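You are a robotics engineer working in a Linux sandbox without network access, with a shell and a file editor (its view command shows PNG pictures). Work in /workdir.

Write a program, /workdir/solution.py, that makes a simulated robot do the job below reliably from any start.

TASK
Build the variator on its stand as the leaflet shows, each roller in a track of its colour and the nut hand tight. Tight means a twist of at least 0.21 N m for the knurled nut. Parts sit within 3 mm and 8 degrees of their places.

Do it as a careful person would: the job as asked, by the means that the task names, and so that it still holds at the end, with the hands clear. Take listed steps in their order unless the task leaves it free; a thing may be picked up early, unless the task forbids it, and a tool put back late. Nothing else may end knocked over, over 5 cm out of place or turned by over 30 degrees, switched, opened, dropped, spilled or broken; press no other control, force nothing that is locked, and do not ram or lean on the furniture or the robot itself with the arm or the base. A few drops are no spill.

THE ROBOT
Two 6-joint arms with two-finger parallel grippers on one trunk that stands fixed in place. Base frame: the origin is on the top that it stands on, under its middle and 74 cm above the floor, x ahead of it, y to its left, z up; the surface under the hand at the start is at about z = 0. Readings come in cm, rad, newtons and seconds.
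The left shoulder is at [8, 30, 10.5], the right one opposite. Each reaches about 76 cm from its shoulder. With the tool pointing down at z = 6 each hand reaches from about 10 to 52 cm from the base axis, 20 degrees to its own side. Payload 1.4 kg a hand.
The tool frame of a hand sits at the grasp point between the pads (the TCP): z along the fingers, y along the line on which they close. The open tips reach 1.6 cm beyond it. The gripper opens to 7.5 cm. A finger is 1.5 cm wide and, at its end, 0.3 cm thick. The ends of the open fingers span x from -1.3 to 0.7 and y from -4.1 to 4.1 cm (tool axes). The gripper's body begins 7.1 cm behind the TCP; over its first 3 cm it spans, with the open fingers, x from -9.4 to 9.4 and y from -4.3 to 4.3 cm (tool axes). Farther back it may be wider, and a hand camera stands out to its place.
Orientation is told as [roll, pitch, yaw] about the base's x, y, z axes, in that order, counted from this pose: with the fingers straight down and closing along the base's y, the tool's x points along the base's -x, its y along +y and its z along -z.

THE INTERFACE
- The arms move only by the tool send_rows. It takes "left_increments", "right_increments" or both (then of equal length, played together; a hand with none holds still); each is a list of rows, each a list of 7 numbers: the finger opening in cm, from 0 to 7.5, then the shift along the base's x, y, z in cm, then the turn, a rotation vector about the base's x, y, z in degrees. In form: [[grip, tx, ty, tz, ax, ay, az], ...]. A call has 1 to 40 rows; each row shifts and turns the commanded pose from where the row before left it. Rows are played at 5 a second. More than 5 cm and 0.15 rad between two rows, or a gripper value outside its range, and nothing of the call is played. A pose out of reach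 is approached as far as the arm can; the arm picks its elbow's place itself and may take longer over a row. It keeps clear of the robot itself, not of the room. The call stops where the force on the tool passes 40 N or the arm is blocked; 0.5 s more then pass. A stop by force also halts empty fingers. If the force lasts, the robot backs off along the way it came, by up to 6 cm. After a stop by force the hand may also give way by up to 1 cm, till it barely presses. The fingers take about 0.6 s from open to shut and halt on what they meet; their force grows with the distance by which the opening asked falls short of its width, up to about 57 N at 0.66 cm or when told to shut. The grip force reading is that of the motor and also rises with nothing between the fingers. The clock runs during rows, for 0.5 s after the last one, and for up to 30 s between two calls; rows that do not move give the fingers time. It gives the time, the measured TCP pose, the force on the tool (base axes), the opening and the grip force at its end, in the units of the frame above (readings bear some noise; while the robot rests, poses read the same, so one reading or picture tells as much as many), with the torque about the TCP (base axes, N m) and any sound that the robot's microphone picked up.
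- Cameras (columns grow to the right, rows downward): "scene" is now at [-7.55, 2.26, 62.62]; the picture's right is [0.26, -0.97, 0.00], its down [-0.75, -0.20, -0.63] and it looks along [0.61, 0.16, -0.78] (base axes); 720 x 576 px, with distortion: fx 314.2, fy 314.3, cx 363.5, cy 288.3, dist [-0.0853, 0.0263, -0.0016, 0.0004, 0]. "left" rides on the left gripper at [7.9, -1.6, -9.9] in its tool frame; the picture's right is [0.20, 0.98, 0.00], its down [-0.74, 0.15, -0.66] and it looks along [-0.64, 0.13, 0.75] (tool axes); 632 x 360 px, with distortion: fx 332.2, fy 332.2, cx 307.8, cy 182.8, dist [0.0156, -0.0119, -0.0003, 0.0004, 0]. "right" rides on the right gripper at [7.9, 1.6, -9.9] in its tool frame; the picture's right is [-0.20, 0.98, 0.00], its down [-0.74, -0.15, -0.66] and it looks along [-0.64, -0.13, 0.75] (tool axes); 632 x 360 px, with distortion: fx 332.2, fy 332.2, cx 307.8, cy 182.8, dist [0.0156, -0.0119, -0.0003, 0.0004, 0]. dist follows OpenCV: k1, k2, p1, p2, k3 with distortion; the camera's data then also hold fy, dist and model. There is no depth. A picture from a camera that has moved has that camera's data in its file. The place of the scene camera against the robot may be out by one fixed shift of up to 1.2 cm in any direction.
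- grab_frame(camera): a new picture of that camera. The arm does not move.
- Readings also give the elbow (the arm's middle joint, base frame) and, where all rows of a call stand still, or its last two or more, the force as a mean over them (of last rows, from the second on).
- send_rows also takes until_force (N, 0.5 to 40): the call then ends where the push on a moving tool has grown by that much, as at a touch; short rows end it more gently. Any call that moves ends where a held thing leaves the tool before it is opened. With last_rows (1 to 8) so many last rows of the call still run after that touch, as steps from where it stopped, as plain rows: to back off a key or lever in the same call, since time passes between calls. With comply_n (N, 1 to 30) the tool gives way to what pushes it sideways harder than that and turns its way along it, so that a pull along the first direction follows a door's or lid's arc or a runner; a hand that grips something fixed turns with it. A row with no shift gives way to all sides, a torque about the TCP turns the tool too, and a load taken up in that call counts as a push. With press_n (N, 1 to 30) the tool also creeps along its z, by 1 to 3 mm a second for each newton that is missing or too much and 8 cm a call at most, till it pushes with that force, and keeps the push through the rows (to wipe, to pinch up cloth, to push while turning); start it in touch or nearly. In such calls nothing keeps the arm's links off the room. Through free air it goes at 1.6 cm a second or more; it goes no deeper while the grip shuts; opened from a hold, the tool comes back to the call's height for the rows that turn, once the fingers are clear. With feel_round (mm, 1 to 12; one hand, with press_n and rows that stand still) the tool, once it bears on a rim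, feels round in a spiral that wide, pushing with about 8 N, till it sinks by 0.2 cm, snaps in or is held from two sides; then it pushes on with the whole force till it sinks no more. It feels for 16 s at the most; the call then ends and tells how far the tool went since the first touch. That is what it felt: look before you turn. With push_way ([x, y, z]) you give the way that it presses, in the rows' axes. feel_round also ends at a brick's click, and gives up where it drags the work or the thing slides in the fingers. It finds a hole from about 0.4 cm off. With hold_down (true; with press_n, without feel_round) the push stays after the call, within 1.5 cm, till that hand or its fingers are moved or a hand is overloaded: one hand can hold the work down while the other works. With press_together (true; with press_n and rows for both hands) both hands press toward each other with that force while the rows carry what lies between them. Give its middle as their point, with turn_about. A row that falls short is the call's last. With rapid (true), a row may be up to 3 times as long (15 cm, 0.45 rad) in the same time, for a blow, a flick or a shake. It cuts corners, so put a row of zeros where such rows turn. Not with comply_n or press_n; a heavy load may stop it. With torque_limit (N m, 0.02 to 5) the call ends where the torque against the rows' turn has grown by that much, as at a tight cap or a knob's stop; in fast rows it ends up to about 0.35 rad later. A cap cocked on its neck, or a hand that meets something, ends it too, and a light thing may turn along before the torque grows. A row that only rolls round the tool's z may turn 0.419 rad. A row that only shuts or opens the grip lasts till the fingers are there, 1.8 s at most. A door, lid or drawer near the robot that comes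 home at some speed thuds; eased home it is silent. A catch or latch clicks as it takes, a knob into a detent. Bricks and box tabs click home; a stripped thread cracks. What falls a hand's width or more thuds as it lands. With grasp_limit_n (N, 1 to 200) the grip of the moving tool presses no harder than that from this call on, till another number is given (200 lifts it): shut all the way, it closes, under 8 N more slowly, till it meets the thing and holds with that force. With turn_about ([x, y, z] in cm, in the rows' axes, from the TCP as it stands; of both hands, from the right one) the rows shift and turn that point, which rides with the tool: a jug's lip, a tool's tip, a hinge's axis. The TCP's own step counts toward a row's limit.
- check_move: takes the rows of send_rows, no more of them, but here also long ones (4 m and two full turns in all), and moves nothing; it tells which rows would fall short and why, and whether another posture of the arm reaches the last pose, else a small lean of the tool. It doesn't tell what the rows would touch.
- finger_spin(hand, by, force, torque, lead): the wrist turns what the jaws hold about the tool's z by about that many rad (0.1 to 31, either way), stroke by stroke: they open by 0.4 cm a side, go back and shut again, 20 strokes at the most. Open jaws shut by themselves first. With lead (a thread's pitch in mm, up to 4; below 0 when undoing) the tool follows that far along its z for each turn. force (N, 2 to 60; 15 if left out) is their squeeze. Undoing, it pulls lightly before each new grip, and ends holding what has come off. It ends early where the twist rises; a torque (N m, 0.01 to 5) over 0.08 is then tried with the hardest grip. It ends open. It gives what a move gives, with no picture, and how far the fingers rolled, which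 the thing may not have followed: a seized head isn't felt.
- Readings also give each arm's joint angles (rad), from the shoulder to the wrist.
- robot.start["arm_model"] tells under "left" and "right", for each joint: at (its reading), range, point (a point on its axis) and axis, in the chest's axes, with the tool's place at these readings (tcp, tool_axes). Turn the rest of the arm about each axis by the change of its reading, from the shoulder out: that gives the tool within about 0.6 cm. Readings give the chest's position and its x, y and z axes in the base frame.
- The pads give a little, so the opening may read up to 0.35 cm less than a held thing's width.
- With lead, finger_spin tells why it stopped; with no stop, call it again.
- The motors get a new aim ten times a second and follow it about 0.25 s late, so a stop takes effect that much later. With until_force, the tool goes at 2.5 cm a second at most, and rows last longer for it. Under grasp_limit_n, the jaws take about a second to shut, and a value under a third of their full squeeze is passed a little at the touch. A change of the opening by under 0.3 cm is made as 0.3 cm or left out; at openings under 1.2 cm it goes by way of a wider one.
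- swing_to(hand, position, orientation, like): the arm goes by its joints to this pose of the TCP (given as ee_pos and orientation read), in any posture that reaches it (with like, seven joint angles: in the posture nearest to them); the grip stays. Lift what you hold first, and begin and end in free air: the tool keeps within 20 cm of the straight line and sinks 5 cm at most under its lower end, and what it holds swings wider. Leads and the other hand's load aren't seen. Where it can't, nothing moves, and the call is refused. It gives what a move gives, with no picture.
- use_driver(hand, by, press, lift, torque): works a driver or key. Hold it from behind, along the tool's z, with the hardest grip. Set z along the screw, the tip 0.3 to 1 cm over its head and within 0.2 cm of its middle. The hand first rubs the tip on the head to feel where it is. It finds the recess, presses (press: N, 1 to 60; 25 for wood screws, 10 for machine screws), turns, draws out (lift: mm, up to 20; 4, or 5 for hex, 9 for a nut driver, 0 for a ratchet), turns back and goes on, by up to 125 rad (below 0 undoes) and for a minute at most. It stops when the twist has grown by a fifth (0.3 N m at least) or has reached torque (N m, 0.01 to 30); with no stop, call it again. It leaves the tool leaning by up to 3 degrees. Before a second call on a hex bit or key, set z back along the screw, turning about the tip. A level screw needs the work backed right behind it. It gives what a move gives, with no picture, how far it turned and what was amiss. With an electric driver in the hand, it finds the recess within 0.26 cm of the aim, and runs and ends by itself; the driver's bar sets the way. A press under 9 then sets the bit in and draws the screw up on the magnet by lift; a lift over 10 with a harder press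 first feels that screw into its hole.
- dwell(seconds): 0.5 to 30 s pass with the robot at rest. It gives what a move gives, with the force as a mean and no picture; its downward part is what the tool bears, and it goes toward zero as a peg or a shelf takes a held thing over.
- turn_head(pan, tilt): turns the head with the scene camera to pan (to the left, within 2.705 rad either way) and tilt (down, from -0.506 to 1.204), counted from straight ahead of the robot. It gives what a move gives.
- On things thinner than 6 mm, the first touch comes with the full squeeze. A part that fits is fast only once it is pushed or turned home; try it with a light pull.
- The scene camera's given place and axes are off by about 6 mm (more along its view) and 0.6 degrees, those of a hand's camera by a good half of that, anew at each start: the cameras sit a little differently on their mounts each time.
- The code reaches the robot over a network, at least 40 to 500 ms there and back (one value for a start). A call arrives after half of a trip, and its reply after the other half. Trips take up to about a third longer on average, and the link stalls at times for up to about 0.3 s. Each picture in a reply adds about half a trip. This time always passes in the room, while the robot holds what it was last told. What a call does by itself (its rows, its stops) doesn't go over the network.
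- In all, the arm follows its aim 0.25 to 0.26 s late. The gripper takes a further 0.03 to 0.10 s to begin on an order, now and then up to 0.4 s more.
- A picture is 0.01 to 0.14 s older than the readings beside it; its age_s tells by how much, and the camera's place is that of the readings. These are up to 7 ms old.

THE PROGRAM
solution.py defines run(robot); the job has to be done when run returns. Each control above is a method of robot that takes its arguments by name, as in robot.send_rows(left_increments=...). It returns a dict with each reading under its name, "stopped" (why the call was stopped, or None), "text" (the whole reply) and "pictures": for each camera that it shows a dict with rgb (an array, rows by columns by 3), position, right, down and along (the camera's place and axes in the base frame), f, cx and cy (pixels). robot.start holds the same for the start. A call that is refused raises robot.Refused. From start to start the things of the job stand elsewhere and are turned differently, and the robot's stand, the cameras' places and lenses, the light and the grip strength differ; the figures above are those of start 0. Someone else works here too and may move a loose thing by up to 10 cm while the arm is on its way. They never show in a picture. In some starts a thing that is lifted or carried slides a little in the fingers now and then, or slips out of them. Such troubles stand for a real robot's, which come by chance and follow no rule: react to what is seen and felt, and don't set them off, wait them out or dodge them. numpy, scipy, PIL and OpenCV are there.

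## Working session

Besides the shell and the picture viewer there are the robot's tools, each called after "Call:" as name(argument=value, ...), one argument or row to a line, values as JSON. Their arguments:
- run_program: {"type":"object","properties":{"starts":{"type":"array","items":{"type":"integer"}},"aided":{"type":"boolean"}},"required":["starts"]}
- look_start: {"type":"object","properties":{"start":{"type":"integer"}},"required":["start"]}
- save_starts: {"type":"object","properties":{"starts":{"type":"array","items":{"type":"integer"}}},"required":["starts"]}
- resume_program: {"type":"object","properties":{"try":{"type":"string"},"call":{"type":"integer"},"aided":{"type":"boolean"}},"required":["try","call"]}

Start 0 reads:
time: 0.0
left_ee_pos: [39.75, 29.67, 11.31]
left_orientation: [-0.005, 0.021, -0.002]
left_ft_force: [0.4, 0.3, 0.0]
left_torque: [-0.04, 0.01, -0.01]
left_grip_width: 7.5
left_finger_force: 0.1
left_joint angles: [0.007, 0.449, 0.0, 1.325, 1.389, 1.566, 0.005]
left_elbow: [19.41, 29.9, 34.3]
right_ee_pos: [39.78, -29.65, 12.03]
right_orientation: [0.005, 0.031, 0.002]
right_ft_force: [-0.2, 0.4, 0.0]
right_torque: [-0.02, 0.01, -0.05]
right_grip_width: 7.5
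right_finger_force: 0.0
right_joint angles: [0.007, 0.461, 0.0, 1.279, 1.431, 1.566, 0.005]
right_elbow: [19.79, -29.91, 34.11]
chest position: [-0.02, 0.02, 10.5]
chest axes: [[1.0, 0.0, 0.0], [0.0, 1.0, 0.0], [0.0, 0.0, 1.0]]
head pan, tilt: [0.262, 0.887]
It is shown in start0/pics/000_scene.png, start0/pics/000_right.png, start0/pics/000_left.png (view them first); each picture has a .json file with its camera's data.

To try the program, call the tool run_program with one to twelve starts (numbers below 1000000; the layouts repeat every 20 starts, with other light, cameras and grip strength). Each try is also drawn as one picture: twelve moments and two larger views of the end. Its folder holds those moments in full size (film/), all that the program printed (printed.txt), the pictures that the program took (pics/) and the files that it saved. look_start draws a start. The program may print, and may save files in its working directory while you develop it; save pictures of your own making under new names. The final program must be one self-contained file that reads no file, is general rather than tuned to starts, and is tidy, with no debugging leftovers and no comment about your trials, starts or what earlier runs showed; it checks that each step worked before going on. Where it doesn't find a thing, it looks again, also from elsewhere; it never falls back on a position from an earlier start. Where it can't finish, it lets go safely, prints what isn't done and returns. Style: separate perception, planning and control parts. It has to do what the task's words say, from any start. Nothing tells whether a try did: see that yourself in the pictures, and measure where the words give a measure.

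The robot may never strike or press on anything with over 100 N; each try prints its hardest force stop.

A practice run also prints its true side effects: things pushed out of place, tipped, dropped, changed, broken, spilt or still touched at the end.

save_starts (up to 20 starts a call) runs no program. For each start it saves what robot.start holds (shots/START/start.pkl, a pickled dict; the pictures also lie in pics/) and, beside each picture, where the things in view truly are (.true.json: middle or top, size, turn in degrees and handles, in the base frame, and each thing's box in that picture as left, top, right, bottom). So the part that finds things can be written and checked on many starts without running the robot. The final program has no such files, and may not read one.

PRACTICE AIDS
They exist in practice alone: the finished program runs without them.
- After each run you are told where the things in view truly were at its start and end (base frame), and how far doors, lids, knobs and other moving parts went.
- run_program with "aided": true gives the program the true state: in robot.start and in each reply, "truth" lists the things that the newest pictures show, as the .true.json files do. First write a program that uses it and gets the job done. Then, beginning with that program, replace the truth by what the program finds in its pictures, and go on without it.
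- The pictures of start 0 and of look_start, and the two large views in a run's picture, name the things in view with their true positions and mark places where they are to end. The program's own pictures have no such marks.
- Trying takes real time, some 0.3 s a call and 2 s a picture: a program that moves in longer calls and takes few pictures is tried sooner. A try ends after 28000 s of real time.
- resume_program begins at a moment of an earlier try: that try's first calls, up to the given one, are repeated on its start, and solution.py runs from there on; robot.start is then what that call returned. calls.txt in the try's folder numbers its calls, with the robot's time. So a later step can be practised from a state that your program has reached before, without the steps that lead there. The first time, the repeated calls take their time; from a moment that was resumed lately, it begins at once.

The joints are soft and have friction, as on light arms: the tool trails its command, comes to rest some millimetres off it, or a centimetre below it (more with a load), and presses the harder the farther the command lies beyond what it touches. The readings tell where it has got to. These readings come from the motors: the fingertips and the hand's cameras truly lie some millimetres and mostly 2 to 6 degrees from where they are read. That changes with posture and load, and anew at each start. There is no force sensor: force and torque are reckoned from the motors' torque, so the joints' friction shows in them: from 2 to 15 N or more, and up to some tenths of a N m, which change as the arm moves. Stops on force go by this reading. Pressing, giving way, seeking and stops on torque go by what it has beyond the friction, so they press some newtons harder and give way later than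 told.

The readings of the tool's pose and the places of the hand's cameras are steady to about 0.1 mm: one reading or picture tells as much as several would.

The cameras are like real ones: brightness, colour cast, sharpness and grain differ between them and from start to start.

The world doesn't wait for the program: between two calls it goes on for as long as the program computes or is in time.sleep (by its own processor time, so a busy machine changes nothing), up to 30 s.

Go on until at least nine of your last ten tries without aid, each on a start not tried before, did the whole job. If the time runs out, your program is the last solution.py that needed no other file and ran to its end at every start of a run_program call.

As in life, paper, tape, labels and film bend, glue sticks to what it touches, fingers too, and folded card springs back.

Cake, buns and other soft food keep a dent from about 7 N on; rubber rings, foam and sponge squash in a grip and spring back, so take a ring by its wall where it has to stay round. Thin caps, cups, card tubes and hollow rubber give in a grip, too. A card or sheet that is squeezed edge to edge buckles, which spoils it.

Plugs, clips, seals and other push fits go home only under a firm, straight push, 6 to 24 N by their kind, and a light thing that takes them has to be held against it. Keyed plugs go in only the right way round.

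```bash
cd /workdir; ls -laR . | head -50; cat start0/pics/*.json; nproc; free -g; python3 -c "import cv2, scipy, numpy; print(cv2.__version__, scipy.__version__, numpy.__version__)"; pip list 2>/dev/null
```

```text
.:
total 16
drwxr-xr-x  4 agent agent 4096 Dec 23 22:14 .
drwxr-xr-x 22 root  root  4096 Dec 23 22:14 ..
drwxr-xr-x  2 agent agent 4096 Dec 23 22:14 pics
drwxr-xr-x  3 agent agent 4096 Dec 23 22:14 start0

./pics:
total 8
drwxr-xr-x 2 agent agent 4096 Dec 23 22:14 .
drwxr-xr-x 4 agent agent 4096 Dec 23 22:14 ..

./start0:
total 12
drwxr-xr-x 3 agent agent 4096 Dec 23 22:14 .
drwxr-xr-x 4 agent agent 4096 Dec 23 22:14 ..
drwxr-xr-x 2 agent agent 4096 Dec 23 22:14 pics

./start0/pics:
total 1148
drwxr-xr-x 2 agent agent   4096 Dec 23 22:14 .
drwxr-xr-x 3 agent agent   4096 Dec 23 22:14 ..
-rw-r--r-- 1 agent agent    272 Jan  1  1970 000_left.json
-rw-r--r-- 1 agent agent 304953 Jan  1  1970 000_left.png
-rw-r--r-- 1 agent agent    277 Jan  1  1970 000_right.json
-rw-r--r-- 1 agent agent 221727 Jan  1  1970 000_right.png
-rw-r--r-- 1 agent agent    271 Jan  1  1970 000_scene.json
-rw-r--r-- 1 agent agent 620484 Jan  1  1970 000_scene.png
{"position": [32.1, 28.15, 21.57], "right": [-0.2018, 0.9794, -0.0014], "down": [0.752, 0.1558, 0.6405], "along": [0.6275, 0.1283, -0.768], "f": 332.2, "cx": 307.8, "cy": 182.8, "fy": 332.2, "dist": [0.0156, -0.0119, -0.0003, 0.0004, 0], "model": "radial", "age_s": 0.027}{"position": [32.19, -28.12, 22.21], "right": [0.2007, 0.9796, -0.0021], "down": [0.7589, -0.1542, 0.6327], "along": [0.6196, -0.1286, -0.7744], "f": 332.2, "cx": 307.8, "cy": 182.8, "fy": 332.2, "dist": [0.0156, -0.0119, -0.0003, 0.0004, 0], "model": "radial", "age_s": 0.041}{"position": [-7.55, 2.26, 62.62], "right": [0.2584, -0.966, 0.0], "down": [-0.749, -0.2004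, -0.6316], "along": [0.6102, 0.1632, -0.7753], "f": 314.2, "cx": 363.5, "cy": 288.3, "fy": 314.3, "dist": [-0.0853, 0.0263, -0.0016, 0.0004, 0], "model": "radial", "age_s": 0.054}2
               total        used        free      shared  buff/cache   available
Mem:               3           0           3           0           0           3
Swap:              0           0           0
4.12.0 1.16.1 2.3.5
```

View /workdir/start0/pics/000_scene.png

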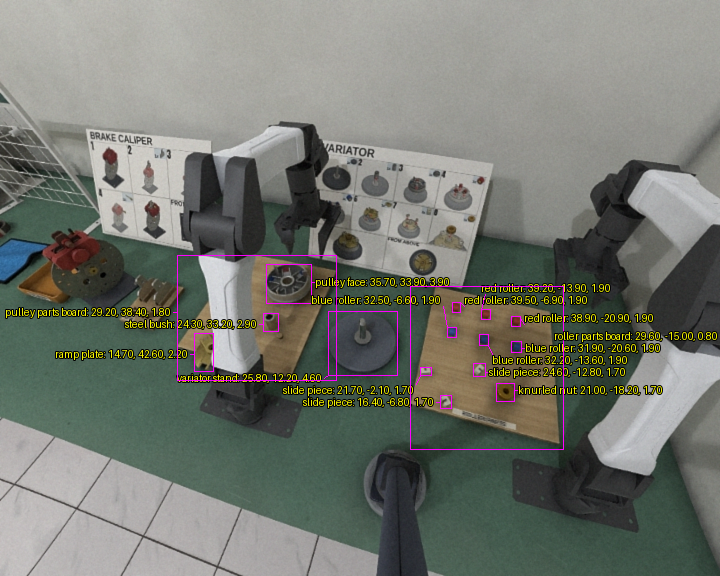

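View /workdir/start0/pics/000_right.png

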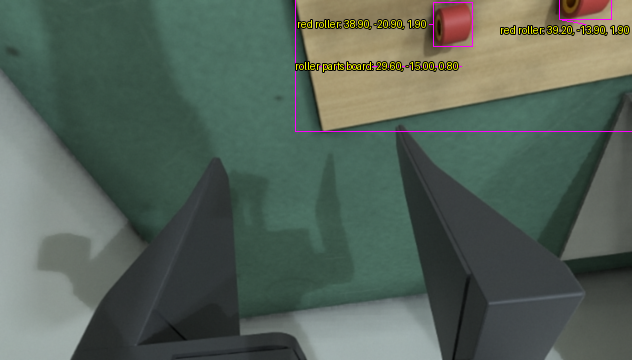

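View /workdir/start0/pics/000_left.png

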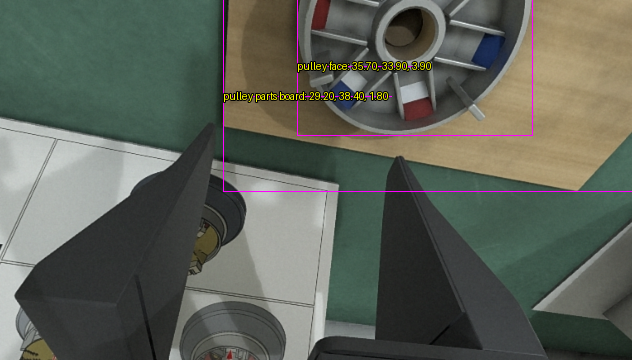

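Call:
save_starts(
  starts=[0,1,2,3,4,5,6,7,8,9,10,11,12,13,14,15,16,17,18,19],
)

```text
shots/0: start.pkl, pics/000_scene.true.json, pics/000_right.true.json, pics/000_left.true.json
shots/1: start.pkl, pics/000_scene.true.json, pics/000_right.true.json, pics/000_left.true.json
shots/2: start.pkl, pics/000_scene.true.json, pics/000_right.true.json, pics/000_left.true.json
shots/3: start.pkl, pics/000_scene.true.json, pics/000_right.true.json, pics/000_left.true.json
shots/4: start.pkl, pics/000_scene.true.json, pics/000_right.true.json, pics/000_left.true.json
shots/5: start.pkl, pics/000_scene.true.json, pics/000_right.true.json, pics/000_left.true.json
shots/6: start.pkl, pics/000_scene.true.json, pics/000_right.true.json, pics/000_left.true.json
shots/7: start.pkl, pics/000_scene.true.json, pics/000_right.true.json, pics/000_left.true.json
shots/8: start.pkl, pics/000_scene.true.json, pics/000_right.true.json, pics/000_left.true.json
shots/9: start.pkl, pics/000_scene.true.json, pics/000_right.true.json, pics/000_left.true.json
shots/10: start.pkl, pics/000_scene.true.json, pics/000_right.true.json, pics/000_left.true.json
shots/11: start.pkl, pics/000_scene.true.json, pics/000_right.true.json, pics/000_left.true.json
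shots/12: start.pkl, pics/000_scene.true.json, pics/000_right.true.json, pics/000_left.true.json
shots/13: start.pkl, pics/000_scene.true.json, pics/000_right.true.json, pics/000_left.true.json
shots/14: start.pkl, pics/000_scene.true.json, pics/000_right.true.json, pics/000_left.true.json
shots/15: start.pkl, pics/000_scene.true.json, pics/000_right.true.json, pics/000_left.true.json
shots/16: start.pkl, pics/000_scene.true.json, pics/000_right.true.json, pics/000_left.true.json
shots/17: start.pkl, pics/000_scene.true.json, pics/000_right.true.json, pics/000_left.true.json
shots/18: start.pkl, pics/000_scene.true.json, pics/000_right.true.json, pics/000_left.true.json
shots/19: start.pkl, pics/000_scene.true.json, pics/000_right.true.json, pics/000_left.true.json
```

Call:
look_start(
  start=1,
)

```text
time: 0.0
left_ee_pos: [39.74, 29.69, 11.4]
left_orientation: [-0.002, 0.023, 0.0]
left_ft_force: [-0.4, 0.2, -0.4]
left_torque: [-0.01, -0.03, 0.0]
left_grip_width: 7.5
left_finger_force: 0.1
left_joint angles: [0.007, 0.449, 0.0, 1.319, 1.395, 1.567, 0.007]
left_elbow: [19.52, 29.89, 34.3]
right_ee_pos: [39.77, -29.75, 12.14]
right_orientation: [0.0, 0.028, -0.002]
right_ft_force: [0.5, 0.3, -0.5]
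right_torque: [0.0, -0.03, 0.01]
right_grip_width: 7.5
right_finger_force: 0.1
right_joint angles: [0.005, 0.459, 0.0, 1.279, 1.431, 1.571, 0.007]
right_elbow: [19.7, -29.91, 34.19]
chest position: [-0.0, -0.0, 10.5]
chest axes: [[1.0, 0.0, 0.0], [0.0, 1.0, 0.0], [0.0, 0.0, 1.0]]
head pan, tilt: [-0.012, 0.909]
pictures: runs/002_start1/pics/000_scene.png, runs/002_start1/pics/000_right.png, runs/002_start1/pics/000_left.png
```

```bash
cd /workdir; ls -R shots/0 runs; cat shots/0/pics/*.true.json; python3 -c "
import pickle
d=pickle.load(open('shots/0/start.pkl','rb'))
for k,v in d.items():
    if k=='pictures':
        for c,p in v.items(): print(c,{a:(b if a!='rgb' else b.shape) for a,b in p.items()})
    else: print(k,':',v)
"
```

```text
runs:
002_start1

runs/002_start1:
pics

runs/002_start1/pics:
000_left.json
000_left.png
000_right.json
000_right.png
000_scene.json
000_scene.png

shots/0:
pics
start.pkl

shots/0/pics:
000_left.json
000_left.png
000_left.true.json
000_right.json
000_right.png
000_right.true.json
000_scene.json
000_scene.png
000_scene.true.json
{"time_s": 0.0, "things": [{"name": "variator stand", "centre": [25.8, 12.2, 4.6], "size": [15.0, 15.0, 9.2], "yaw": -86.0, "tilt": 0, "foot_top_z": [0.0, 9.3]}, {"name": "steel bush", "centre": [24.3, 33.2, 2.9], "size": [2.4, 2.4, 4.0], "yaw": -179.0, "tilt": 0, "foot_top_z": [0.9, 4.9]}, {"name": "pulley face", "centre": [35.7, 33.9, 3.9], "size": [11.2, 11.2, 4.9], "yaw": -90.0, "tilt": 0, "foot_top_z": [1.4, 6.3], "box": [297, -3, 532, 135]}, {"name": "ramp plate", "centre": [14.7, 42.6, 2.2], "size": [9.3, 9.3, 2.6], "yaw": 30.0, "tilt": 0, "foot_top_z": [0.9, 3.5]}, {"name": "red roller", "centre": [39.5, -6.9, 1.9], "size": [2.0, 2.0, 1.5], "yaw": -2.0, "tilt": 90, "foot_top_z": [0.9, 2.9]}, {"name":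 "blue roller", "centre": [32.5, -6.6, 1.9], "size": [2.0, 2.0, 1.5], "yaw": -2.0, "tilt": 90, "foot_top_z": [0.9, 2.9]}, {"name": "red roller", "centre": [39.2, -13.9, 1.9], "size": [2.0, 2.0, 1.5], "yaw": -2.0, "tilt": 90, "foot_top_z": [0.9, 2.9]}, {"name": "blue roller", "centre": [32.2, -13.6, 1.9], "size": [2.0, 2.0, 1.5], "yaw": -2.0, "tilt": 90, "foot_top_z": [0.9, 2.9]}, {"name": "red roller", "centre": [38.9, -20.9, 1.9], "size": [2.0, 2.0, 1.5], "yaw": -2.0, "tilt": 90, "foot_top_z": [0.9, 2.9]}, {"name": "blue roller", "centre": [31.9, -20.6, 1.9], "size": [2.0, 2.0, 1.5], "yaw": -2.0, "tilt": 90, "foot_top_z": [0.9, 2.9]}, {"name": "slide piece", "centre": [21.7, -2.1, 1.7], "size": [1.2, 1.9, 1.5], "yaw": 19.0, "tilt": 0, "foot_top_z": [0.9, 2.4]}, {"name": "slide piece", "centre": [16.4, -6.8, 1.7], "size": [1.2, 1.9, 1.5], "yaw": 126.0, "tilt": 0, "foot_top_z": [0.9, 2.4]}, {"name": "slide piece", "centre": [24.6, -12.8, 1.7], "size": [1.2, 1.9, 1.5], "yaw": -124.0, "tilt": 0, "foot_top_z": [0.9, 2.4]}, {"name": "knurled nut", "centre": [21.0, -18.2, 1.7], "size": [3.2, 3.2, 1.5], "yaw": -92.0, "tilt": 0, "foot_top_z": [0.9, 2.4]}, {"name": "pulley parts board", "centre": [29.2, 38.4, 1.8], "size": [28.0, 31.0, 3.6], "yaw": -90.0, "tilt": 0, "foot_top_z": [0.0, 3.6], "box": [223, -2, 636, 191]}, {"name": "roller parts board", "centre": [29.6, -15.0, 0.8], "size": [28.0, 31.0, 1.5], "yaw": -92.0, "tilt": 0, "foot_top_z": [0.0, 1.5]}]}{"time_s": 0.0, "things": [{"name": "variator stand", "centre": [25.8, 12.2, 4.6], "size": [15.0, 15.0, 9.2], "yaw": -86.0, "tilt": 0, "foot_top_z": [0.0, 9.3]}, {"name": "steel bush", "centre": [24.3, 33.2, 2.9], "size": [2.4, 2.4, 4.0], "yaw": -179.0, "tilt": 0, "foot_top_z": [0.9, 4.9]}, {"name": "pulley face", "centre": [35.7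, 33.9, 3.9], "size": [11.2, 11.2, 4.9], "yaw": -90.0, "tilt": 0, "foot_top_z": [1.4, 6.3]}, {"name": "ramp plate", "centre": [14.7, 42.6, 2.2], "size": [9.3, 9.3, 2.6], "yaw": 30.0, "tilt": 0, "foot_top_z": [0.9, 3.5]}, {"name": "red roller", "centre": [39.5, -6.9, 1.9], "size": [2.0, 2.0, 1.5], "yaw": -2.0, "tilt": 90, "foot_top_z": [0.9, 2.9]}, {"name": "blue roller", "centre": [32.5, -6.6, 1.9], "size": [2.0, 2.0, 1.5], "yaw": -2.0, "tilt": 90, "foot_top_z": [0.9, 2.9]}, {"name": "red roller", "centre": [39.2, -13.9, 1.9], "size": [2.0, 2.0, 1.5], "yaw": -2.0, "tilt": 90, "foot_top_z": [0.9, 2.9], "box": [559, -3, 611, 19]}, {"name": "blue roller", "centre": [32.2, -13.6, 1.9], "size": [2.0, 2.0, 1.5], "yaw": -2.0, "tilt": 90, "foot_top_z": [0.9, 2.9]}, {"name": "red roller", "centre": [38.9, -20.9, 1.9], "size": [2.0, 2.0, 1.5], "yaw": -2.0, "tilt": 90, "foot_top_z": [0.9, 2.9], "box": [433, 2, 472, 46]}, {"name": "blue roller", "centre": [31.9, -20.6, 1.9], "size": [2.0, 2.0, 1.5], "yaw": -2.0, "tilt": 90, "foot_top_z": [0.9, 2.9]}, {"name": "slide piece", "centre": [21.7, -2.1, 1.7], "size": [1.2, 1.9, 1.5], "yaw": 19.0, "tilt": 0, "foot_top_z": [0.9, 2.4]}, {"name": "slide piece", "centre": [16.4, -6.8, 1.7], "size": [1.2, 1.9, 1.5], "yaw": 126.0, "tilt": 0, "foot_top_z": [0.9, 2.4]}, {"name": "slide piece", "centre": [24.6, -12.8, 1.7], "size": [1.2, 1.9, 1.5], "yaw": -124.0, "tilt": 0, "foot_top_z": [0.9, 2.4]}, {"name": "knurled nut", "centre": [21.0, -18.2, 1.7], "size": [3.2, 3.2, 1.5], "yaw": -92.0, "tilt": 0, "foot_top_z": [0.9, 2.4]}, {"name": "pulley parts board", "centre": [29.2, 38.4, 1.8], "size": [28.0, 31.0, 3.6], "yaw": -90.0, "tilt": 0, "foot_top_z": [0.0, 3.6]}, {"name": "roller parts board", "centre": [29.6, -15.0, 0.8], "size": [28.0, 31.0, 1.5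], "yaw": -92.0, "tilt": 0, "foot_top_z": [0.0, 1.5], "box": [295, -2, 636, 131]}]}{"time_s": 0.0, "things": [{"name": "variator stand", "centre": [25.8, 12.2, 4.6], "size": [15.0, 15.0, 9.2], "yaw": -86.0, "tilt": 0, "foot_top_z": [0.0, 9.3], "box": [328, 311, 397, 375]}, {"name": "steel bush", "centre": [24.3, 33.2, 2.9], "size": [2.4, 2.4, 4.0], "yaw": -179.0, "tilt": 0, "foot_top_z": [0.9, 4.9], "box": [263, 313, 278, 331]}, {"name": "pulley face", "centre": [35.7, 33.9, 3.9], "size": [11.2, 11.2, 4.9], "yaw": -90.0, "tilt": 0, "foot_top_z": [1.4, 6.3], "box": [266, 264, 311, 303]}, {"name": "ramp plate", "centre": [14.7, 42.6, 2.2], "size": [9.3, 9.3, 2.6], "yaw": 30.0, "tilt": 0, "foot_top_z": [0.9, 3.5], "box": [194, 333, 213, 371]}, {"name": "red roller", "centre": [39.5, -6.9, 1.9], "size": [2.0, 2.0, 1.5], "yaw": -2.0, "tilt": 90, "foot_top_z": [0.9, 2.9], "box": [452, 302, 460, 312]}, {"name": "blue roller", "centre": [32.5, -6.6, 1.9], "size": [2.0, 2.0, 1.5], "yaw": -2.0, "tilt": 90, "foot_top_z": [0.9, 2.9], "box": [447, 327, 456, 337]}, {"name": "red roller", "centre": [39.2, -13.9, 1.9], "size": [2.0, 2.0, 1.5], "yaw": -2.0, "tilt": 90, "foot_top_z": [0.9, 2.9], "box": [481, 309, 490, 319]}, {"name": "blue roller", "centre": [32.2, -13.6, 1.9], "size": [2.0, 2.0, 1.5], "yaw": -2.0, "tilt": 90, "foot_top_z": [0.9, 2.9], "box": [479, 334, 488, 345]}, {"name": "red roller", "centre": [38.9, -20.9, 1.9], "size": [2.0, 2.0, 1.5], "yaw": -2.0, "tilt": 90, "foot_top_z": [0.9, 2.9], "box": [511, 316, 520, 326]}, {"name": "blue roller", "centre": [31.9, -20.6, 1.9], "size": [2.0, 2.0, 1.5], "yaw": -2.0, "tilt": 90, "foot_top_z": [0.9, 2.9], "box": [511, 341, 521, 352]}, {"name": "slide piece", "centre": [21.7, -2.1, 1.7], "size": [1.2, 1.9, 1.5], "yaw": 19.0, "tilt":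 0, "foot_top_z": [0.9, 2.4], "box": [420, 367, 431, 375]}, {"name": "slide piece", "centre": [16.4, -6.8, 1.7], "size": [1.2, 1.9, 1.5], "yaw": 126.0, "tilt": 0, "foot_top_z": [0.9, 2.4], "box": [440, 395, 451, 408]}, {"name": "slide piece", "centre": [24.6, -12.8, 1.7], "size": [1.2, 1.9, 1.5], "yaw": -124.0, "tilt": 0, "foot_top_z": [0.9, 2.4], "box": [473, 363, 485, 376]}, {"name": "knurled nut", "centre": [21.0, -18.2, 1.7], "size": [3.2, 3.2, 1.5], "yaw": -92.0, "tilt": 0, "foot_top_z": [0.9, 2.4], "box": [496, 383, 514, 401]}, {"name": "pulley parts board", "centre": [29.2, 38.4, 1.8], "size": [28.0, 31.0, 3.6], "yaw": -90.0, "tilt": 0, "foot_top_z": [0.0, 3.6], "box": [177, 255, 336, 380]}, {"name": "roller parts board", "centre": [29.6, -15.0, 0.8], "size": [28.0, 31.0, 1.5], "yaw": -92.0, "tilt": 0, "foot_top_z": [0.0, 1.5], "box": [410, 286, 563, 449]}]}stopped : None
text : time: 0.0
left_ee_pos: [39.75, 29.67, 11.31]
left_orientation: [-0.005, 0.021, -0.002]
left_ft_force: [0.4, 0.3, 0.0]
left_torque: [-0.04, 0.01, -0.01]
left_grip_width: 7.5
left_finger_force: 0.1
left_joint angles: [0.007, 0.449, 0.0, 1.325, 1.389, 1.566, 0.005]
left_elbow: [19.41, 29.9, 34.3]
right_ee_pos: [39.78, -29.65, 12.03]
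right_orientation: [0.005, 0.031, 0.002]
right_ft_force: [-0.2, 0.4, 0.0]
right_torque: [-0.02, 0.01, -0.05]
right_grip_width: 7.5
right_finger_force: 0.0
right_joint angles: [0.007, 0.461, 0.0, 1.279, 1.431, 1.566, 0.005]
right_elbow: [19.79, -29.91, 34.11]
chest position: [-0.02, 0.02, 10.5]
chest axes: [[1.0, 0.0, 0.0], [0.0, 1.0, 0.0], [0.0, 0.0, 1.0]]
head pan, tilt: [0.262, 0.887]
time : 0.0
left_ee_pos : [39.75, 29.67, 11.31]
left_orientation : [-0.005, 0.021, -0.002]
left_ft_force : [0.4, 0.3, 0.0]
left_torque : [-0.04, 0.01, -0.01]
left_grip_width : 7.5
left_finger_force : 0.1
left_joint angles : [0.007, 0.449, 0.0, 1.325, 1.389, 1.566, 0.005]
left_elbow : [19.41, 29.9, 34.3]
right_ee_pos : [39.78, -29.65, 12.03]
right_orientation : [0.005, 0.031, 0.002]
right_ft_force : [-0.2, 0.4, 0.0]
right_torque : [-0.02, 0.01, -0.05]
right_grip_width : 7.5
right_finger_force : 0.0
right_joint angles : [0.007, 0.461, 0.0, 1.279, 1.431, 1.566, 0.005]
right_elbow : [19.79, -29.91, 34.11]
chest position : [-0.02, 0.02, 10.5]
chest axes : [[1.0, 0.0, 0.0], [0.0, 1.0, 0.0], [0.0, 0.0, 1.0]]
head pan, tilt : [0.262, 0.887]
scene {'position': array([-7.55,  2.26, 62.62]), 'right': array([ 0.2584, -0.966 ,  0.    ]), 'down': array([-0.749 , -0.2004, -0.6316]), 'along': array([ 0.6102,  0.1632, -0.7753]), 'f': 314.2, 'cx': 363.5, 'cy': 288.3, 'fy': 314.3, 'dist': array([-0.0853,  0.0263, -0.0016,  0.0004,  0.    ]), 'model': 'radial', 'age_s': 0.054, 'rgb': (576, 720, 3)}
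right {'position': array([ 32.19, -28.12,  22.21]), 'right': array([ 0.2007,  0.9796, -0.0021]), 'down': array([ 0.7589, -0.1542,  0.6327]), 'along': array([ 0.6196, -0.1286, -0.7744]), 'f': 332.2, 'cx': 307.8, 'cy': 182.8, 'fy': 332.2, 'dist': array([ 0.0156, -0.0119, -0.0003,  0.0004,  0.    ]), 'model': 'radial', 'age_s': 0.041, 'rgb': (360, 632, 3)}
left {'position': array([32.1 , 28.15, 21.57]), 'right': array([-0.2018,  0.9794, -0.0014]), 'down': array([0.752 , 0.1558, 0.6405]), 'along': array([ 0.6275,  0.1283, -0.768 ]), 'f': 332.2, 'cx': 307.8, 'cy': 182.8, 'fy': 332.2, 'dist': array([ 0.0156, -0.0119, -0.0003,  0.0004,  0.    ]), 'model': 'radial', 'age_s': 0.027, 'rgb': (360, 632, 3)}
arm_model : {'left': {'at': [0.00681, 0.44803, 0.0, 1.32453, 1.38963, 1.56573, 0.00576], 'range': [[-2.58309, 3.01942], [-1.53589, 2.05949], [0.0, 0.0], [0.03491, 3.05433], [-1.53589, 1.53589], [0.03491, 3.10669], [-2.05949, 2.05949]], 'point': [[6.0, 30.0, -4.09], [8.0, 29.98, 0.0], [8.0, 29.98, 0.0], [19.44, 29.91, 23.8], [44.64, 29.73, 24.77], [48.44, 29.71, 17.29], [44.42, 29.72, 13.84]], 'axis': [[0.0, 0.0, -1.0], [0.0068, 1.0, 0.0], [0.0, 0.0, 0.0], [0.0068, 1.0, 0.0], [0.0068, 1.0, 0.0], [0.9998, -0.0068, -0.0206], [0.0206, 0.0049, 0.9998]], 'slides': [False, False, False, False, False, False, False], 'tcp': [39.75, 29.66, 0.83], 'tool_axes': [[-0.9998, 0.001, 0.0206], [0.0009, 1.0, -0.0049], [-0.0206, -0.0049, -0.9998]]}, 'right': {'at': [0.00663, 0.46164, 0.0, 1.27915, 1.43169, 1.56573, 0.00436], 'range': [[-2.58309, 3.01942], [-1.53589, 2.05949], [0.0, 0.0], [0.03491, 3.05433], [-1.53589, 1.53589], [0.03491, 3.10669], [-2.05949, 2.05949]], 'point': [[6.0, -30.0, -4.09], [8.0, -29.98, 0.0], [8.0, -29.98, 0.0], [19.76, -29.91, 23.64], [44.92, -29.74, 25.41], [48.64, -29.71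, 17.89], [44.58, -29.72, 14.49]], 'axis': [[0.0, 0.0, 1.0], [-0.0067, 1.0, 0.0], [0.0, 0.0, 0.0], [-0.0067, 1.0, 0.0], [-0.0067, 1.0, 0.0], [-0.9995, -0.0067, 0.0308], [-0.0309, 0.0049, -0.9995]], 'slides': [False, False, False, False, False, False, False], 'tcp': [39.78, -29.67, 1.53], 'tool_axes': [[-0.9995, -0.0023, 0.0309], [-0.0021, 1.0, 0.005], [-0.0309, 0.0049, -0.9995]]}}
```

View /workdir/runs/002_start1/pics/000_scene.png

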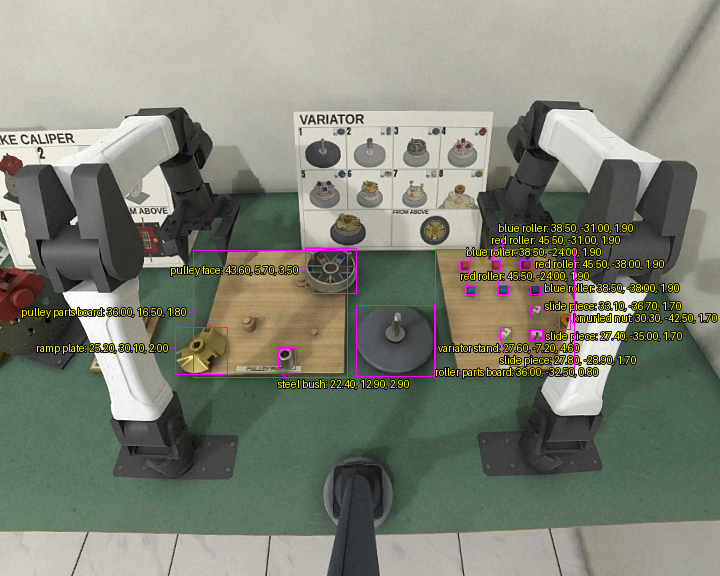

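```bash
cd /workdir; mkdir -p tmp; python3 -c "
import json,pickle,cv2,numpy as np
ims=[]
for s in range(20):
    t=json.load(open(f'shots/{s}/pics/000_scene.true.json'))['things']
    d=pickle.load(open(f'shots/{s}/start.pkl','rb'))
    print('---',s,d['head pan, tilt'],d['pictures']['scene']['position'],d['pictures']['scene']['f'],d['pictures']['left']['f'],d['left_ee_pos'],d['right_ee_pos'])
    print('; '.join('%s %s y%d t%d'%(x['name'].replace(' roller','').replace('variator ','').replace('parts ',''),x['centre'],x['yaw'],x['tilt']) for x in t))
    im=d['pictures']['scene']['rgb'][80:480,:,::-1].copy()
    cv2.putText(im,str(s),(10,30),0,1,(0,0,255),2)
    ims.append(im)
for k in range(0,20,6):
    g=ims[k:k+6]
    while len(g)<6: g.append(g[0]*0)
    cv2.imwrite(f'tmp/m{k}.png',np.vstack([np.hstack(g[i:i+2]) for i in (0,2,4)]))
"
```

```text
--- 0 [0.262, 0.887] [-7.55  2.26 62.62] 314.2 332.2 [39.75, 29.67, 11.31] [39.78, -29.65, 12.03]
stand [25.8, 12.2, 4.6] y-86 t0; steel bush [24.3, 33.2, 2.9] y-179 t0; pulley face [35.7, 33.9, 3.9] y-90 t0; ramp plate [14.7, 42.6, 2.2] y30 t0; red [39.5, -6.9, 1.9] y-2 t90; blue [32.5, -6.6, 1.9] y-2 t90; red [39.2, -13.9, 1.9] y-2 t90; blue [32.2, -13.6, 1.9] y-2 t90; red [38.9, -20.9, 1.9] y-2 t90; blue [31.9, -20.6, 1.9] y-2 t90; slide piece [21.7, -2.1, 1.7] y19 t0; slide piece [16.4, -6.8, 1.7] y126 t0; slide piece [24.6, -12.8, 1.7] y-124 t0; knurled nut [21.0, -18.2, 1.7] y-92 t0; pulley board [29.2, 38.4, 1.8] y-90 t0; roller board [29.6, -15.0, 0.8] y-92 t0
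--- 1 [-0.012, 0.909] [-7.39 -0.11 62.44] 368.1 332.2 [39.74, 29.69, 11.4] [39.77, -29.75, 12.14]
stand [27.6, -7.2, 4.6] y-88 t0; steel bush [22.4, 12.9, 2.9] y-138 t0; pulley face [43.6, 5.7, 3.5] y-88 t4; ramp plate [25.2, 30.1, 2.0] y-39 t9; red [45.5, -24.0, 1.9] y0 t90; blue [38.5, -24.0, 1.9] y0 t90; red [45.5, -31.0, 1.9] y0 t90; blue [38.5, -31.0, 1.9] y0 t90; red [45.5, -38.0, 1.9] y0 t90; blue [38.5, -38.0, 1.9] y0 t90; slide piece [33.1, -36.7, 1.7] y52 t0; slide piece [27.8, -28.9, 1.7] y46 t0; slide piece [27.4, -35.0, 1.7] y165 t0; knurled nut [30.3, -42.5, 1.7] y64 t3; roller board [36.0, -32.5, 0.8] y-90 t0; pulley board [36.0, 16.5, 1.8] y-90 t0
--- 2 [0.246, 0.929] [-7.8   2.06 62.26] 313.8 332.2 [39.61, 29.69, 11.26] [39.82, -29.69, 11.91]
stand [26.3, 6.7, 4.6] y-86 t0; steel bush [21.0, 28.2, 2.9] y-83 t0; pulley face [37.0, 27.1, 3.5] y-46 t7; ramp plate [33.2, 46.3, 2.0] y29 t9; red [45.5, -9.0, 1.9] y0 t90; blue [38.5, -9.0, 1.9] y0 t90; red [45.5, -16.0, 1.9] y0 t90; blue [38.5, -16.0, 1.9] y0 t90; red [45.5, -23.0, 1.9] y0 t90; blue [38.5, -23.0, 1.9] y0 t90; slide piece [34.5, -17.3, 1.7] y37 t0; slide piece [29.6, -8.5, 1.7] y-107 t0; slide piece [15.1, -16.7, 0.8] y101 t0; knurled nut [23.9, -20.1, 1.7] y169 t0; pulley board [36.0, 31.5, 1.8] y-90 t0; roller board [36.0, -17.5, 0.8] y-90 t0
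--- 3 [0.379, 1.073] [-9.17  2.72 61.12] 394.3 332.2 [39.74, 29.67, 11.38] [39.81, -29.73, 12.1]
stand [24.9, 12.0, 4.6] y-93 t0; steel bush [26.0, 29.8, 2.9] y167 t0; pulley face [37.5, 32.0, 3.9] y-90 t0; ramp plate [15.3, 41.3, 2.0] y163 t9; red [40.5, -4.0, 1.9] y0 t90; blue [33.5, -4.0, 1.9] y0 t90; red [40.5, -11.0, 1.9] y0 t90; blue [33.5, -11.0, 1.9] y0 t90; red [40.5, -18.0, 1.9] y0 t90; blue [33.5, -18.0, 1.9] y0 t90; slide piece [29.2, -0.5, 1.7] y-47 t0; slide piece [16.0, -3.9, 1.7] y129 t0; slide piece [24.9, -19.2, 1.7] y-18 t0; knurled nut [20.5, -15.2, 1.7] y33 t0; pulley board [31.0, 36.5, 1.8] y-90 t0; roller board [31.0, -12.5, 0.8] y-90 t0
--- 4 [0.136, 0.986] [-8.03  1.09 61.8 ] 393.6 332.2 [39.76, 29.72, 11.22] [39.87, -29.71, 11.89]
stand [28.5, 7.0, 4.6] y-90 t0; steel bush [25.0, 28.0, 2.9] y94 t0; pulley face [39.9, 24.4, 3.6] y80 t8; ramp plate [22.3, 38.8, 2.2] y-59 t0; red [45.5, -9.0, 1.9] y0 t90; blue [38.5, -9.0, 1.9] y0 t90; red [45.5, -16.0, 1.9] y0 t90; blue [38.5, -16.0, 1.9] y0 t90; red [45.5, -23.0, 1.9] y0 t90; blue [38.5, -23.0, 1.9] y0 t90; slide piece [52.7, -27.5, 0.8] y100 t0; slide piece [30.8, -36.4, 0.8] y-49 t0; slide piece [25.3, -25.3, 1.7] y35 t0; knurled nut [20.6, -16.1, 1.7] y-42 t0; pulley board [35.8, 33.9, 1.8] y-91 t0; roller board [36.0, -17.5, 0.8] y-90 t0
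--- 5 [0.265, 0.993] [-8.3   2.1  61.73] 334.5 332.2 [39.67, 29.65, 11.43] [39.75, -29.72, 12.12]
stand [22.5, 11.5, 4.6] y-87 t0; steel bush [19.0, 28.0, 2.9] y105 t0; pulley face [38.7, 10.0, 2.5] y95 t0; ramp plate [20.7, 46.2, 2.2] y-170 t0; red [40.5, -4.0, 1.9] y0 t90; blue [33.5, -4.0, 1.9] y0 t90; red [40.5, -11.0, 1.9] y0 t90; blue [33.5, -11.0, 1.9] y0 t90; red [40.5, -18.0, 1.9] y0 t90; blue [33.5, -18.0, 1.9] y0 t90; slide piece [29.0, -12.5, 1.7] y-2 t0; slide piece [24.7, -3.2, 1.7] y45 t0; slide piece [21.9, -14.2, 1.7] y-132 t0; knurled nut [16.0, -13.4, 1.7] y-90 t0; pulley board [28.6, 35.4, 1.8] y-88 t0; leaflet [57.4, 17.4, 13.3] y-89 t0
--- 6 [0.117, 1.038] [-8.42  0.89 61.38] 354.4 332.2 [39.79, 29.71, 10.29] [39.83, -29.9, 11.99]
stand [28.5, 7.0, 4.6] y-90 t0; steel bush [22.3, 25.9, 2.9] y-123 t0; pulley face [39.1, 22.3, 3.5] y-82 t6; ramp plate [20.1, 36.9, 2.0] y-102 t8; red [45.5, -9.0, 1.9] y0 t90; blue [38.5, -9.0, 1.9] y0 t90; red [45.5, -16.0, 1.9] y0 t90; blue [38.5, -16.0, 1.9] y0 t90; red [45.5, -23.0, 1.9] y0 t90; blue [38.5, -23.0, 1.9] y0 t90; slide piece [39.1, -27.1, 1.7] y-11 t0; slide piece [30.3, -34.5, 0.8] y-136 t0; slide piece [18.5, -24.8, 0.6] y-173 t90; knurled nut [23.6, -18.9, 1.7] y-57 t0; pulley board [36.0, 31.5, 1.8] y-90 t0; roller board [36.0, -17.5, 0.8] y-90 t0
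--- 7 [0.15, 0.974] [-7.96  1.21 61.89] 401.5 332.2 [39.45, 29.7, 11.46] [39.81, -29.72, 12.13]
stand [31.0, 7.0, 4.6] y-97 t0; steel bush [24.3, 24.8, 2.9] y-105 t0; pulley face [42.2, 27.7, 3.9] y-89 t0; ramp plate [20.9, 33.3, 2.2] y-168 t0; red [45.5, -9.0, 1.9] y0 t90; blue [38.5, -9.0, 1.9] y0 t90; red [45.5, -16.0, 1.9] y0 t90; blue [38.5, -16.0, 1.9] y0 t90; red [45.5, -23.0, 1.9] y0 t90; blue [38.5, -23.0, 1.9] y0 t90; slide piece [33.3, -30.7, 1.7] y-15 t0; slide piece [24.4, -11.9, 1.7] y-89 t0; slide piece [28.8, -22.9, 1.7] y178 t0; knurled nut [22.4, -18.1, 1.7] y-147 t0; pulley board [35.6, 32.0, 1.8] y-89 t0; roller board [36.0, -17.5, 0.8] y-90 t0
--- 8 [0.016, 0.831] [-6.89  0.15 63.12] 362.4 332.2 [39.61, 29.69, 11.33] [39.82, -29.68, 12.04]
stand [27.4, -4.3, 4.6] y-91 t0; steel bush [22.1, 14.7, 2.9] y8 t0; pulley face [44.1, -5.8, 2.5] y-179 t0; ramp plate [21.5, 32.9, 2.0] y-69 t8; red [45.5, -19.0, 1.9] y0 t90; blue [38.5, -19.0, 1.9] y0 t90; red [45.5, -26.0, 1.9] y0 t90; blue [38.5, -26.0, 1.9] y0 t90; red [45.5, -33.0, 1.9] y0 t90; blue [38.5, -33.0, 1.9] y0 t90; slide piece [22.1, -16.0, 1.7] y25 t0; slide piece [21.3, -20.5, 1.7] y-177 t0; slide piece [20.8, -37.7, 1.7] y-51 t0; knurled nut [19.8, -27.3, 1.3] y-42 t44; roller board [36.0, -27.5, 0.8] y-90 t0; pulley board [36.0, 21.5, 1.8] y-90 t0
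--- 9 [0.405, 1.002] [-8.71  3.12 61.67] 306.0 332.2 [39.64, 29.68, 11.23] [39.83, -29.66, 11.92]
stand [30.0, 11.7, 4.6] y93 t0; steel bush [23.7, 30.4, 2.9] y41 t0; pulley face [40.5, 31.7, 3.9] y-88 t0; ramp plate [27.4, 50.9, 2.0] y-122 t9; red [45.5, -4.0, 1.9] y0 t90; blue [38.5, -4.0, 1.9] y0 t90; red [45.5, -11.0, 1.9] y0 t90; blue [38.5, -11.0, 1.9] y0 t90; red [45.5, -18.0, 1.9] y0 t90; blue [38.5, -18.0, 1.9] y0 t90; slide piece [38.5, -23.6, 1.7] y147 t0; slide piece [29.4, -6.7, 1.7] y-153 t0; slide piece [25.2, -12.9, 1.7] y92 t0; knurled nut [25.3, -18.7, 1.7] y178 t0; pulley board [33.8, 35.9, 1.8] y-88 t0; roller board [36.0, -12.5, 0.8] y-90 t0
--- 10 [0.185, 0.939] [-7.76  1.55 62.17] 381.7 332.2 [39.73, 29.68, 11.44] [39.64, -29.69, 12.18]
stand [33.6, 7.0, 4.6] y-94 t0; steel bush [26.4, 24.7, 2.9] y-104 t0; pulley face [41.7, 27.8, 3.9] y-89 t0; ramp plate [24.0, 34.2, 2.2] y-157 t0; red [45.0, -10.8, 1.9] y1 t90; blue [38.0, -11.0, 1.9] y1 t90; red [45.2, -17.8, 1.9] y1 t90; blue [38.2, -18.0, 1.9] y1 t90; red [45.3, -24.8, 1.9] y1 t90; blue [38.3, -25.0, 1.9] y1 t90; slide piece [50.5, -28.5, 1.7] y-100 t0; slide piece [30.9, -12.4, 1.7] y5 t0; slide piece [31.7, -25.0, 1.7] y-171 t0; knurled nut [24.8, -27.6, 1.7] y-47 t0; pulley board [35.1, 32.2, 1.8] y-89 t0; roller board [35.6, -19.5, 0.8] y-89 t0
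--- 11 [-0.208, 1.037] [-8.52 -1.58 61.39] 349.6 332.2 [39.84, 29.65, 11.37] [39.75, -29.68, 12.08]
stand [21.8, -9.0, 4.6] y-87 t0; steel bush [16.5, 12.5, 2.9] y139 t0; pulley face [38.0, -2.4, 2.5] y-177 t1; ramp plate [17.6, 24.6, 2.2] y-83 t0; red [40.5, -24.0, 1.9] y0 t90; blue [33.5, -24.0, 1.9] y0 t90; red [40.5, -31.0, 1.9] y0 t90; blue [33.5, -31.0, 1.9] y0 t90; red [40.5, -38.0, 1.9] y0 t90; blue [33.5, -38.0, 1.9] y0 t90; slide piece [38.4, -33.9, 1.7] y-112 t0; slide piece [19.7, -28.4, 1.7] y-73 t0; slide piece [26.1, -32.4, 1.7] y-70 t0; roller board [31.0, -32.5, 0.8] y-90 t0; pulley board [29.3, 16.3, 1.8] y-89 t0; new brake pad [25.0, 48.5, 4.4] y-90 t0
--- 12 [0.232, 1.007] [-8.34  1.81 61.62] 393.3 332.2 [39.46, 29.72, 11.49] [39.75, -29.8, 12.07]
stand [26.7, 7.1, 4.6] y-96 t0; steel bush [25.3, 27.8, 2.9] y-171 t0; pulley face [41.1, 28.7, 3.9] y-88 t0; ramp plate [20.6, 44.1, 1.9] y4 t8; red [45.5, -9.0, 1.9] y0 t90; blue [38.5, -9.0, 1.9] y0 t90; red [45.5, -16.0, 1.9] y0 t90; blue [38.5, -16.0, 1.9] y0 t90; red [45.5, -23.0, 1.9] y0 t90; blue [38.5, -23.0, 1.9] y0 t90; slide piece [35.2, -33.0, 0.6] y11 t90; slide piece [25.5, -9.1, 1.7] y-115 t0; slide piece [24.1, -23.9, 1.7] y96 t0; knurled nut [25.7, -17.0, 1.7] y104 t0; pulley board [34.4, 32.9, 1.8] y-88 t0; roller board [36.0, -17.5, 0.8] y-90 t0
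--- 13 [0.112, 0.939] [-7.67  0.93 62.17] 300.5 332.2 [39.65, 29.69, 11.62] [39.73, -29.66, 12.35]
stand [30.1, -2.9, 4.6] y-91 t0; steel bush [23.1, 17.3, 2.9] y-73 t0; pulley face [42.1, 17.5, 3.9] y-89 t0; ramp plate [31.8, 33.8, 2.2] y37 t0; red [45.5, -19.0, 1.9] y0 t90; blue [38.5, -19.0, 1.9] y0 t90; red [45.5, -26.0, 1.9] y0 t90; blue [38.5, -26.0, 1.9] y0 t90; red [45.5, -33.0, 1.9] y0 t90; blue [38.5, -33.0, 1.9] y0 t90; slide piece [30.6, -14.4, 1.7] y149 t0; slide piece [25.9, -18.7, 1.7] y123 t0; slide piece [24.6, -30.1, 1.7] y39 t0; knurled nut [31.6, -33.6, 1.7] y92 t0; roller board [36.0, -27.5, 0.8] y-90 t0; pulley board [35.5, 21.8, 1.8] y-89 t0
--- 14 [0.047, 1.019] [-8.24  0.37 61.52] 391.8 332.2 [39.68, 29.68, 11.72] [39.75, -29.69, 12.4]
stand [29.4, -3.8, 4.6] y96 t0; steel bush [21.7, 17.2, 2.9] y17 t0; pulley face [37.2, 18.2, 3.5] y-167 t7; ramp plate [27.3, 36.6, 2.0] y153 t9; red [45.5, -19.0, 1.9] y0 t90; blue [38.5, -19.0, 1.9] y0 t90; red [45.5, -26.0, 1.9] y0 t90; blue [38.5, -26.0, 1.9] y0 t90; red [45.5, -33.0, 1.9] y0 t90; blue [38.5, -33.0, 1.9] y0 t90; slide piece [31.7, -21.0, 1.7] y-63 t0; slide piece [21.7, -18.6, 1.7] y92 t0; slide piece [23.5, -30.1, 1.7] y164 t0; knurled nut [28.0, -35.7, 1.7] y-59 t2; roller board [36.0, -27.5, 0.8] y-90 t0; pulley board [36.0, 21.5, 1.8] y-90 t0
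--- 15 [0.206, 0.887] [-7.43  1.79 62.61] 371.6 332.2 [39.69, 29.69, 11.63] [39.8, -29.7, 12.08]
stand [27.5, 2.8, 4.6] y-92 t0; steel bush [21.8, 23.0, 2.9] y-39 t0; pulley face [43.8, 10.4, 2.9] y85 t15; ramp plate [21.4, 34.5, 2.2] y-108 t0; red [44.7, -18.0, 1.9] y-8 t90; blue [37.8, -16.9, 1.9] y-8 t90; red [43.7, -24.9, 1.9] y-8 t90; blue [36.8, -23.9, 1.9] y-8 t90; red [42.7, -31.8, 1.9] y-8 t90; blue [35.8, -30.8, 1.9] y-8 t90; slide piece [19.2, -7.3, 1.0] y-133 t90; slide piece [20.3, -17.3, 1.7] y-85 t0; slide piece [22.5, -23.6, 1.7] y-83 t0; knurled nut [17.6, -22.4, 1.0] y49 t13; pulley board [36.0, 26.5, 1.8] y-90 t0; roller board [34.1, -25.0, 0.8] y-98 t0
--- 16 [-0.337, 1.096] [-9.24 -2.36 60.95] 302.3 332.2 [39.8, 29.73, 11.41] [39.76, -29.73, 12.13]
stand [23.5, -8.0, 4.6] y-90 t0; steel bush [19.4, 10.4, 2.9] y-20 t0; pulley face [38.8, 5.0, 3.4] y-5 t0; ramp plate [23.9, 21.1, 2.9] y-85 t0; red [39.7, -23.5, 1.9] y-1 t90; blue [32.7, -23.4, 1.9] y-1 t90; red [39.6, -30.5, 1.9] y-1 t90; blue [32.6, -30.4, 1.9] y-1 t90; red [39.4, -37.5, 1.9] y-1 t90; blue [32.4, -37.4, 1.9] y-1 t90; slide piece [43.1, -32.8, 1.7] y-62 t0; slide piece [17.2, -28.5, 1.7] y-62 t0; slide piece [24.3, -37.1, 1.7] y-177 t0; roller board [30.0, -31.8, 0.8] y-91 t0; pulley board [29.7, 16.6, 1.8] y-85 t0; pad holder [22.5, 46.0, 1.4] y-90 t0
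--- 17 [0.124, 1.054] [-8.55  0.93 61.26] 326.3 332.2 [39.69, 29.68, 11.42] [39.75, -29.74, 12.08]
stand [26.3, 7.1, 4.6] y-91 t0; steel bush [25.3, 24.0, 2.9] y99 t0; pulley face [41.9, 27.7, 3.9] y-88 t0; ramp plate [23.6, 40.7, 2.2] y-171 t0; red [45.5, -9.0, 1.9] y0 t90; blue [38.5, -9.0, 1.9] y0 t90; red [45.5, -16.0, 1.9] y0 t90; blue [38.5, -16.0, 1.9] y0 t90; red [45.5, -23.0, 1.9] y0 t90; blue [38.5, -23.0, 1.9] y0 t90; slide piece [41.5, -27.3, 1.7] y25 t0; slide piece [31.5, -30.3, 1.7] y9 t0; slide piece [21.8, -19.6, 1.7] y14 t0; knurled nut [21.3, -28.1, 1.7] y144 t0; pulley board [35.2, 32.0, 1.8] y-88 t0; roller board [36.0, -17.5, 0.8] y-90 t0
--- 18 [0.229, 0.927] [-7.75  1.93 62.27] 400.4 332.2 [39.78, 29.73, 10.76] [39.76, -29.69, 12.14]
stand [32.7, 6.7, 4.6] y-84 t0; steel bush [23.0, 24.2, 2.9] y117 t0; pulley face [41.4, 27.2, 3.9] y-92 t0; red [45.5, -9.0, 1.9] y0 t90; blue [38.5, -9.0, 1.9] y0 t90; red [45.5, -16.0, 1.9] y0 t90; blue [38.5, -16.0, 1.9] y0 t90; red [45.5, -23.0, 1.9] y0 t90; blue [38.5, -23.0, 1.9] y0 t90; slide piece [41.9, -20.9, 1.7] y177 t0; slide piece [25.6, -13.8, 1.7] y63 t0; slide piece [31.4, -23.4, 1.7] y9 t0; knurled nut [20.7, -25.9, 1.7] y25 t0; pulley board [35.1, 31.9, 1.8] y-92 t0; roller board [36.0, -17.5, 0.8] y-90 t0; new brake pad [30.0, 58.5, 4.4] y-90 t0
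--- 19 [0.003, 0.967] [-7.810e+00  3.000e-02  6.195e+01] 345.0 332.2 [39.87, 29.69, 11.6] [39.78, -29.77, 12.13]
stand [27.1, -2.7, 4.6] y-86 t0; steel bush [22.7, 13.3, 2.9] y73 t0; pulley face [43.7, 8.9, 3.4] y-80 t0; ramp plate [33.0, 35.7, 2.0] y-163 t9; red [45.1, -20.9, 1.9] y-5 t90; blue [38.1, -20.3, 1.9] y-5 t90; red [44.4, -27.9, 1.9] y-5 t90; blue [37.4, -27.3, 1.9] y-5 t90; red [43.7, -34.9, 1.9] y-5 t90; blue [36.8, -34.2, 1.9] y-5 t90; slide piece [33.5, -24.6, 1.7] y-42 t0; slide piece [28.2, -18.4, 1.7] y124 t0; slide piece [22.2, -38.2, 1.7] y-14 t0; knurled nut [21.3, -30.1, 1.7] y-14 t0; roller board [34.8, -28.5, 0.8] y-95 t0; pulley board [36.0, 21.5, 1.8] y-90 t0
```

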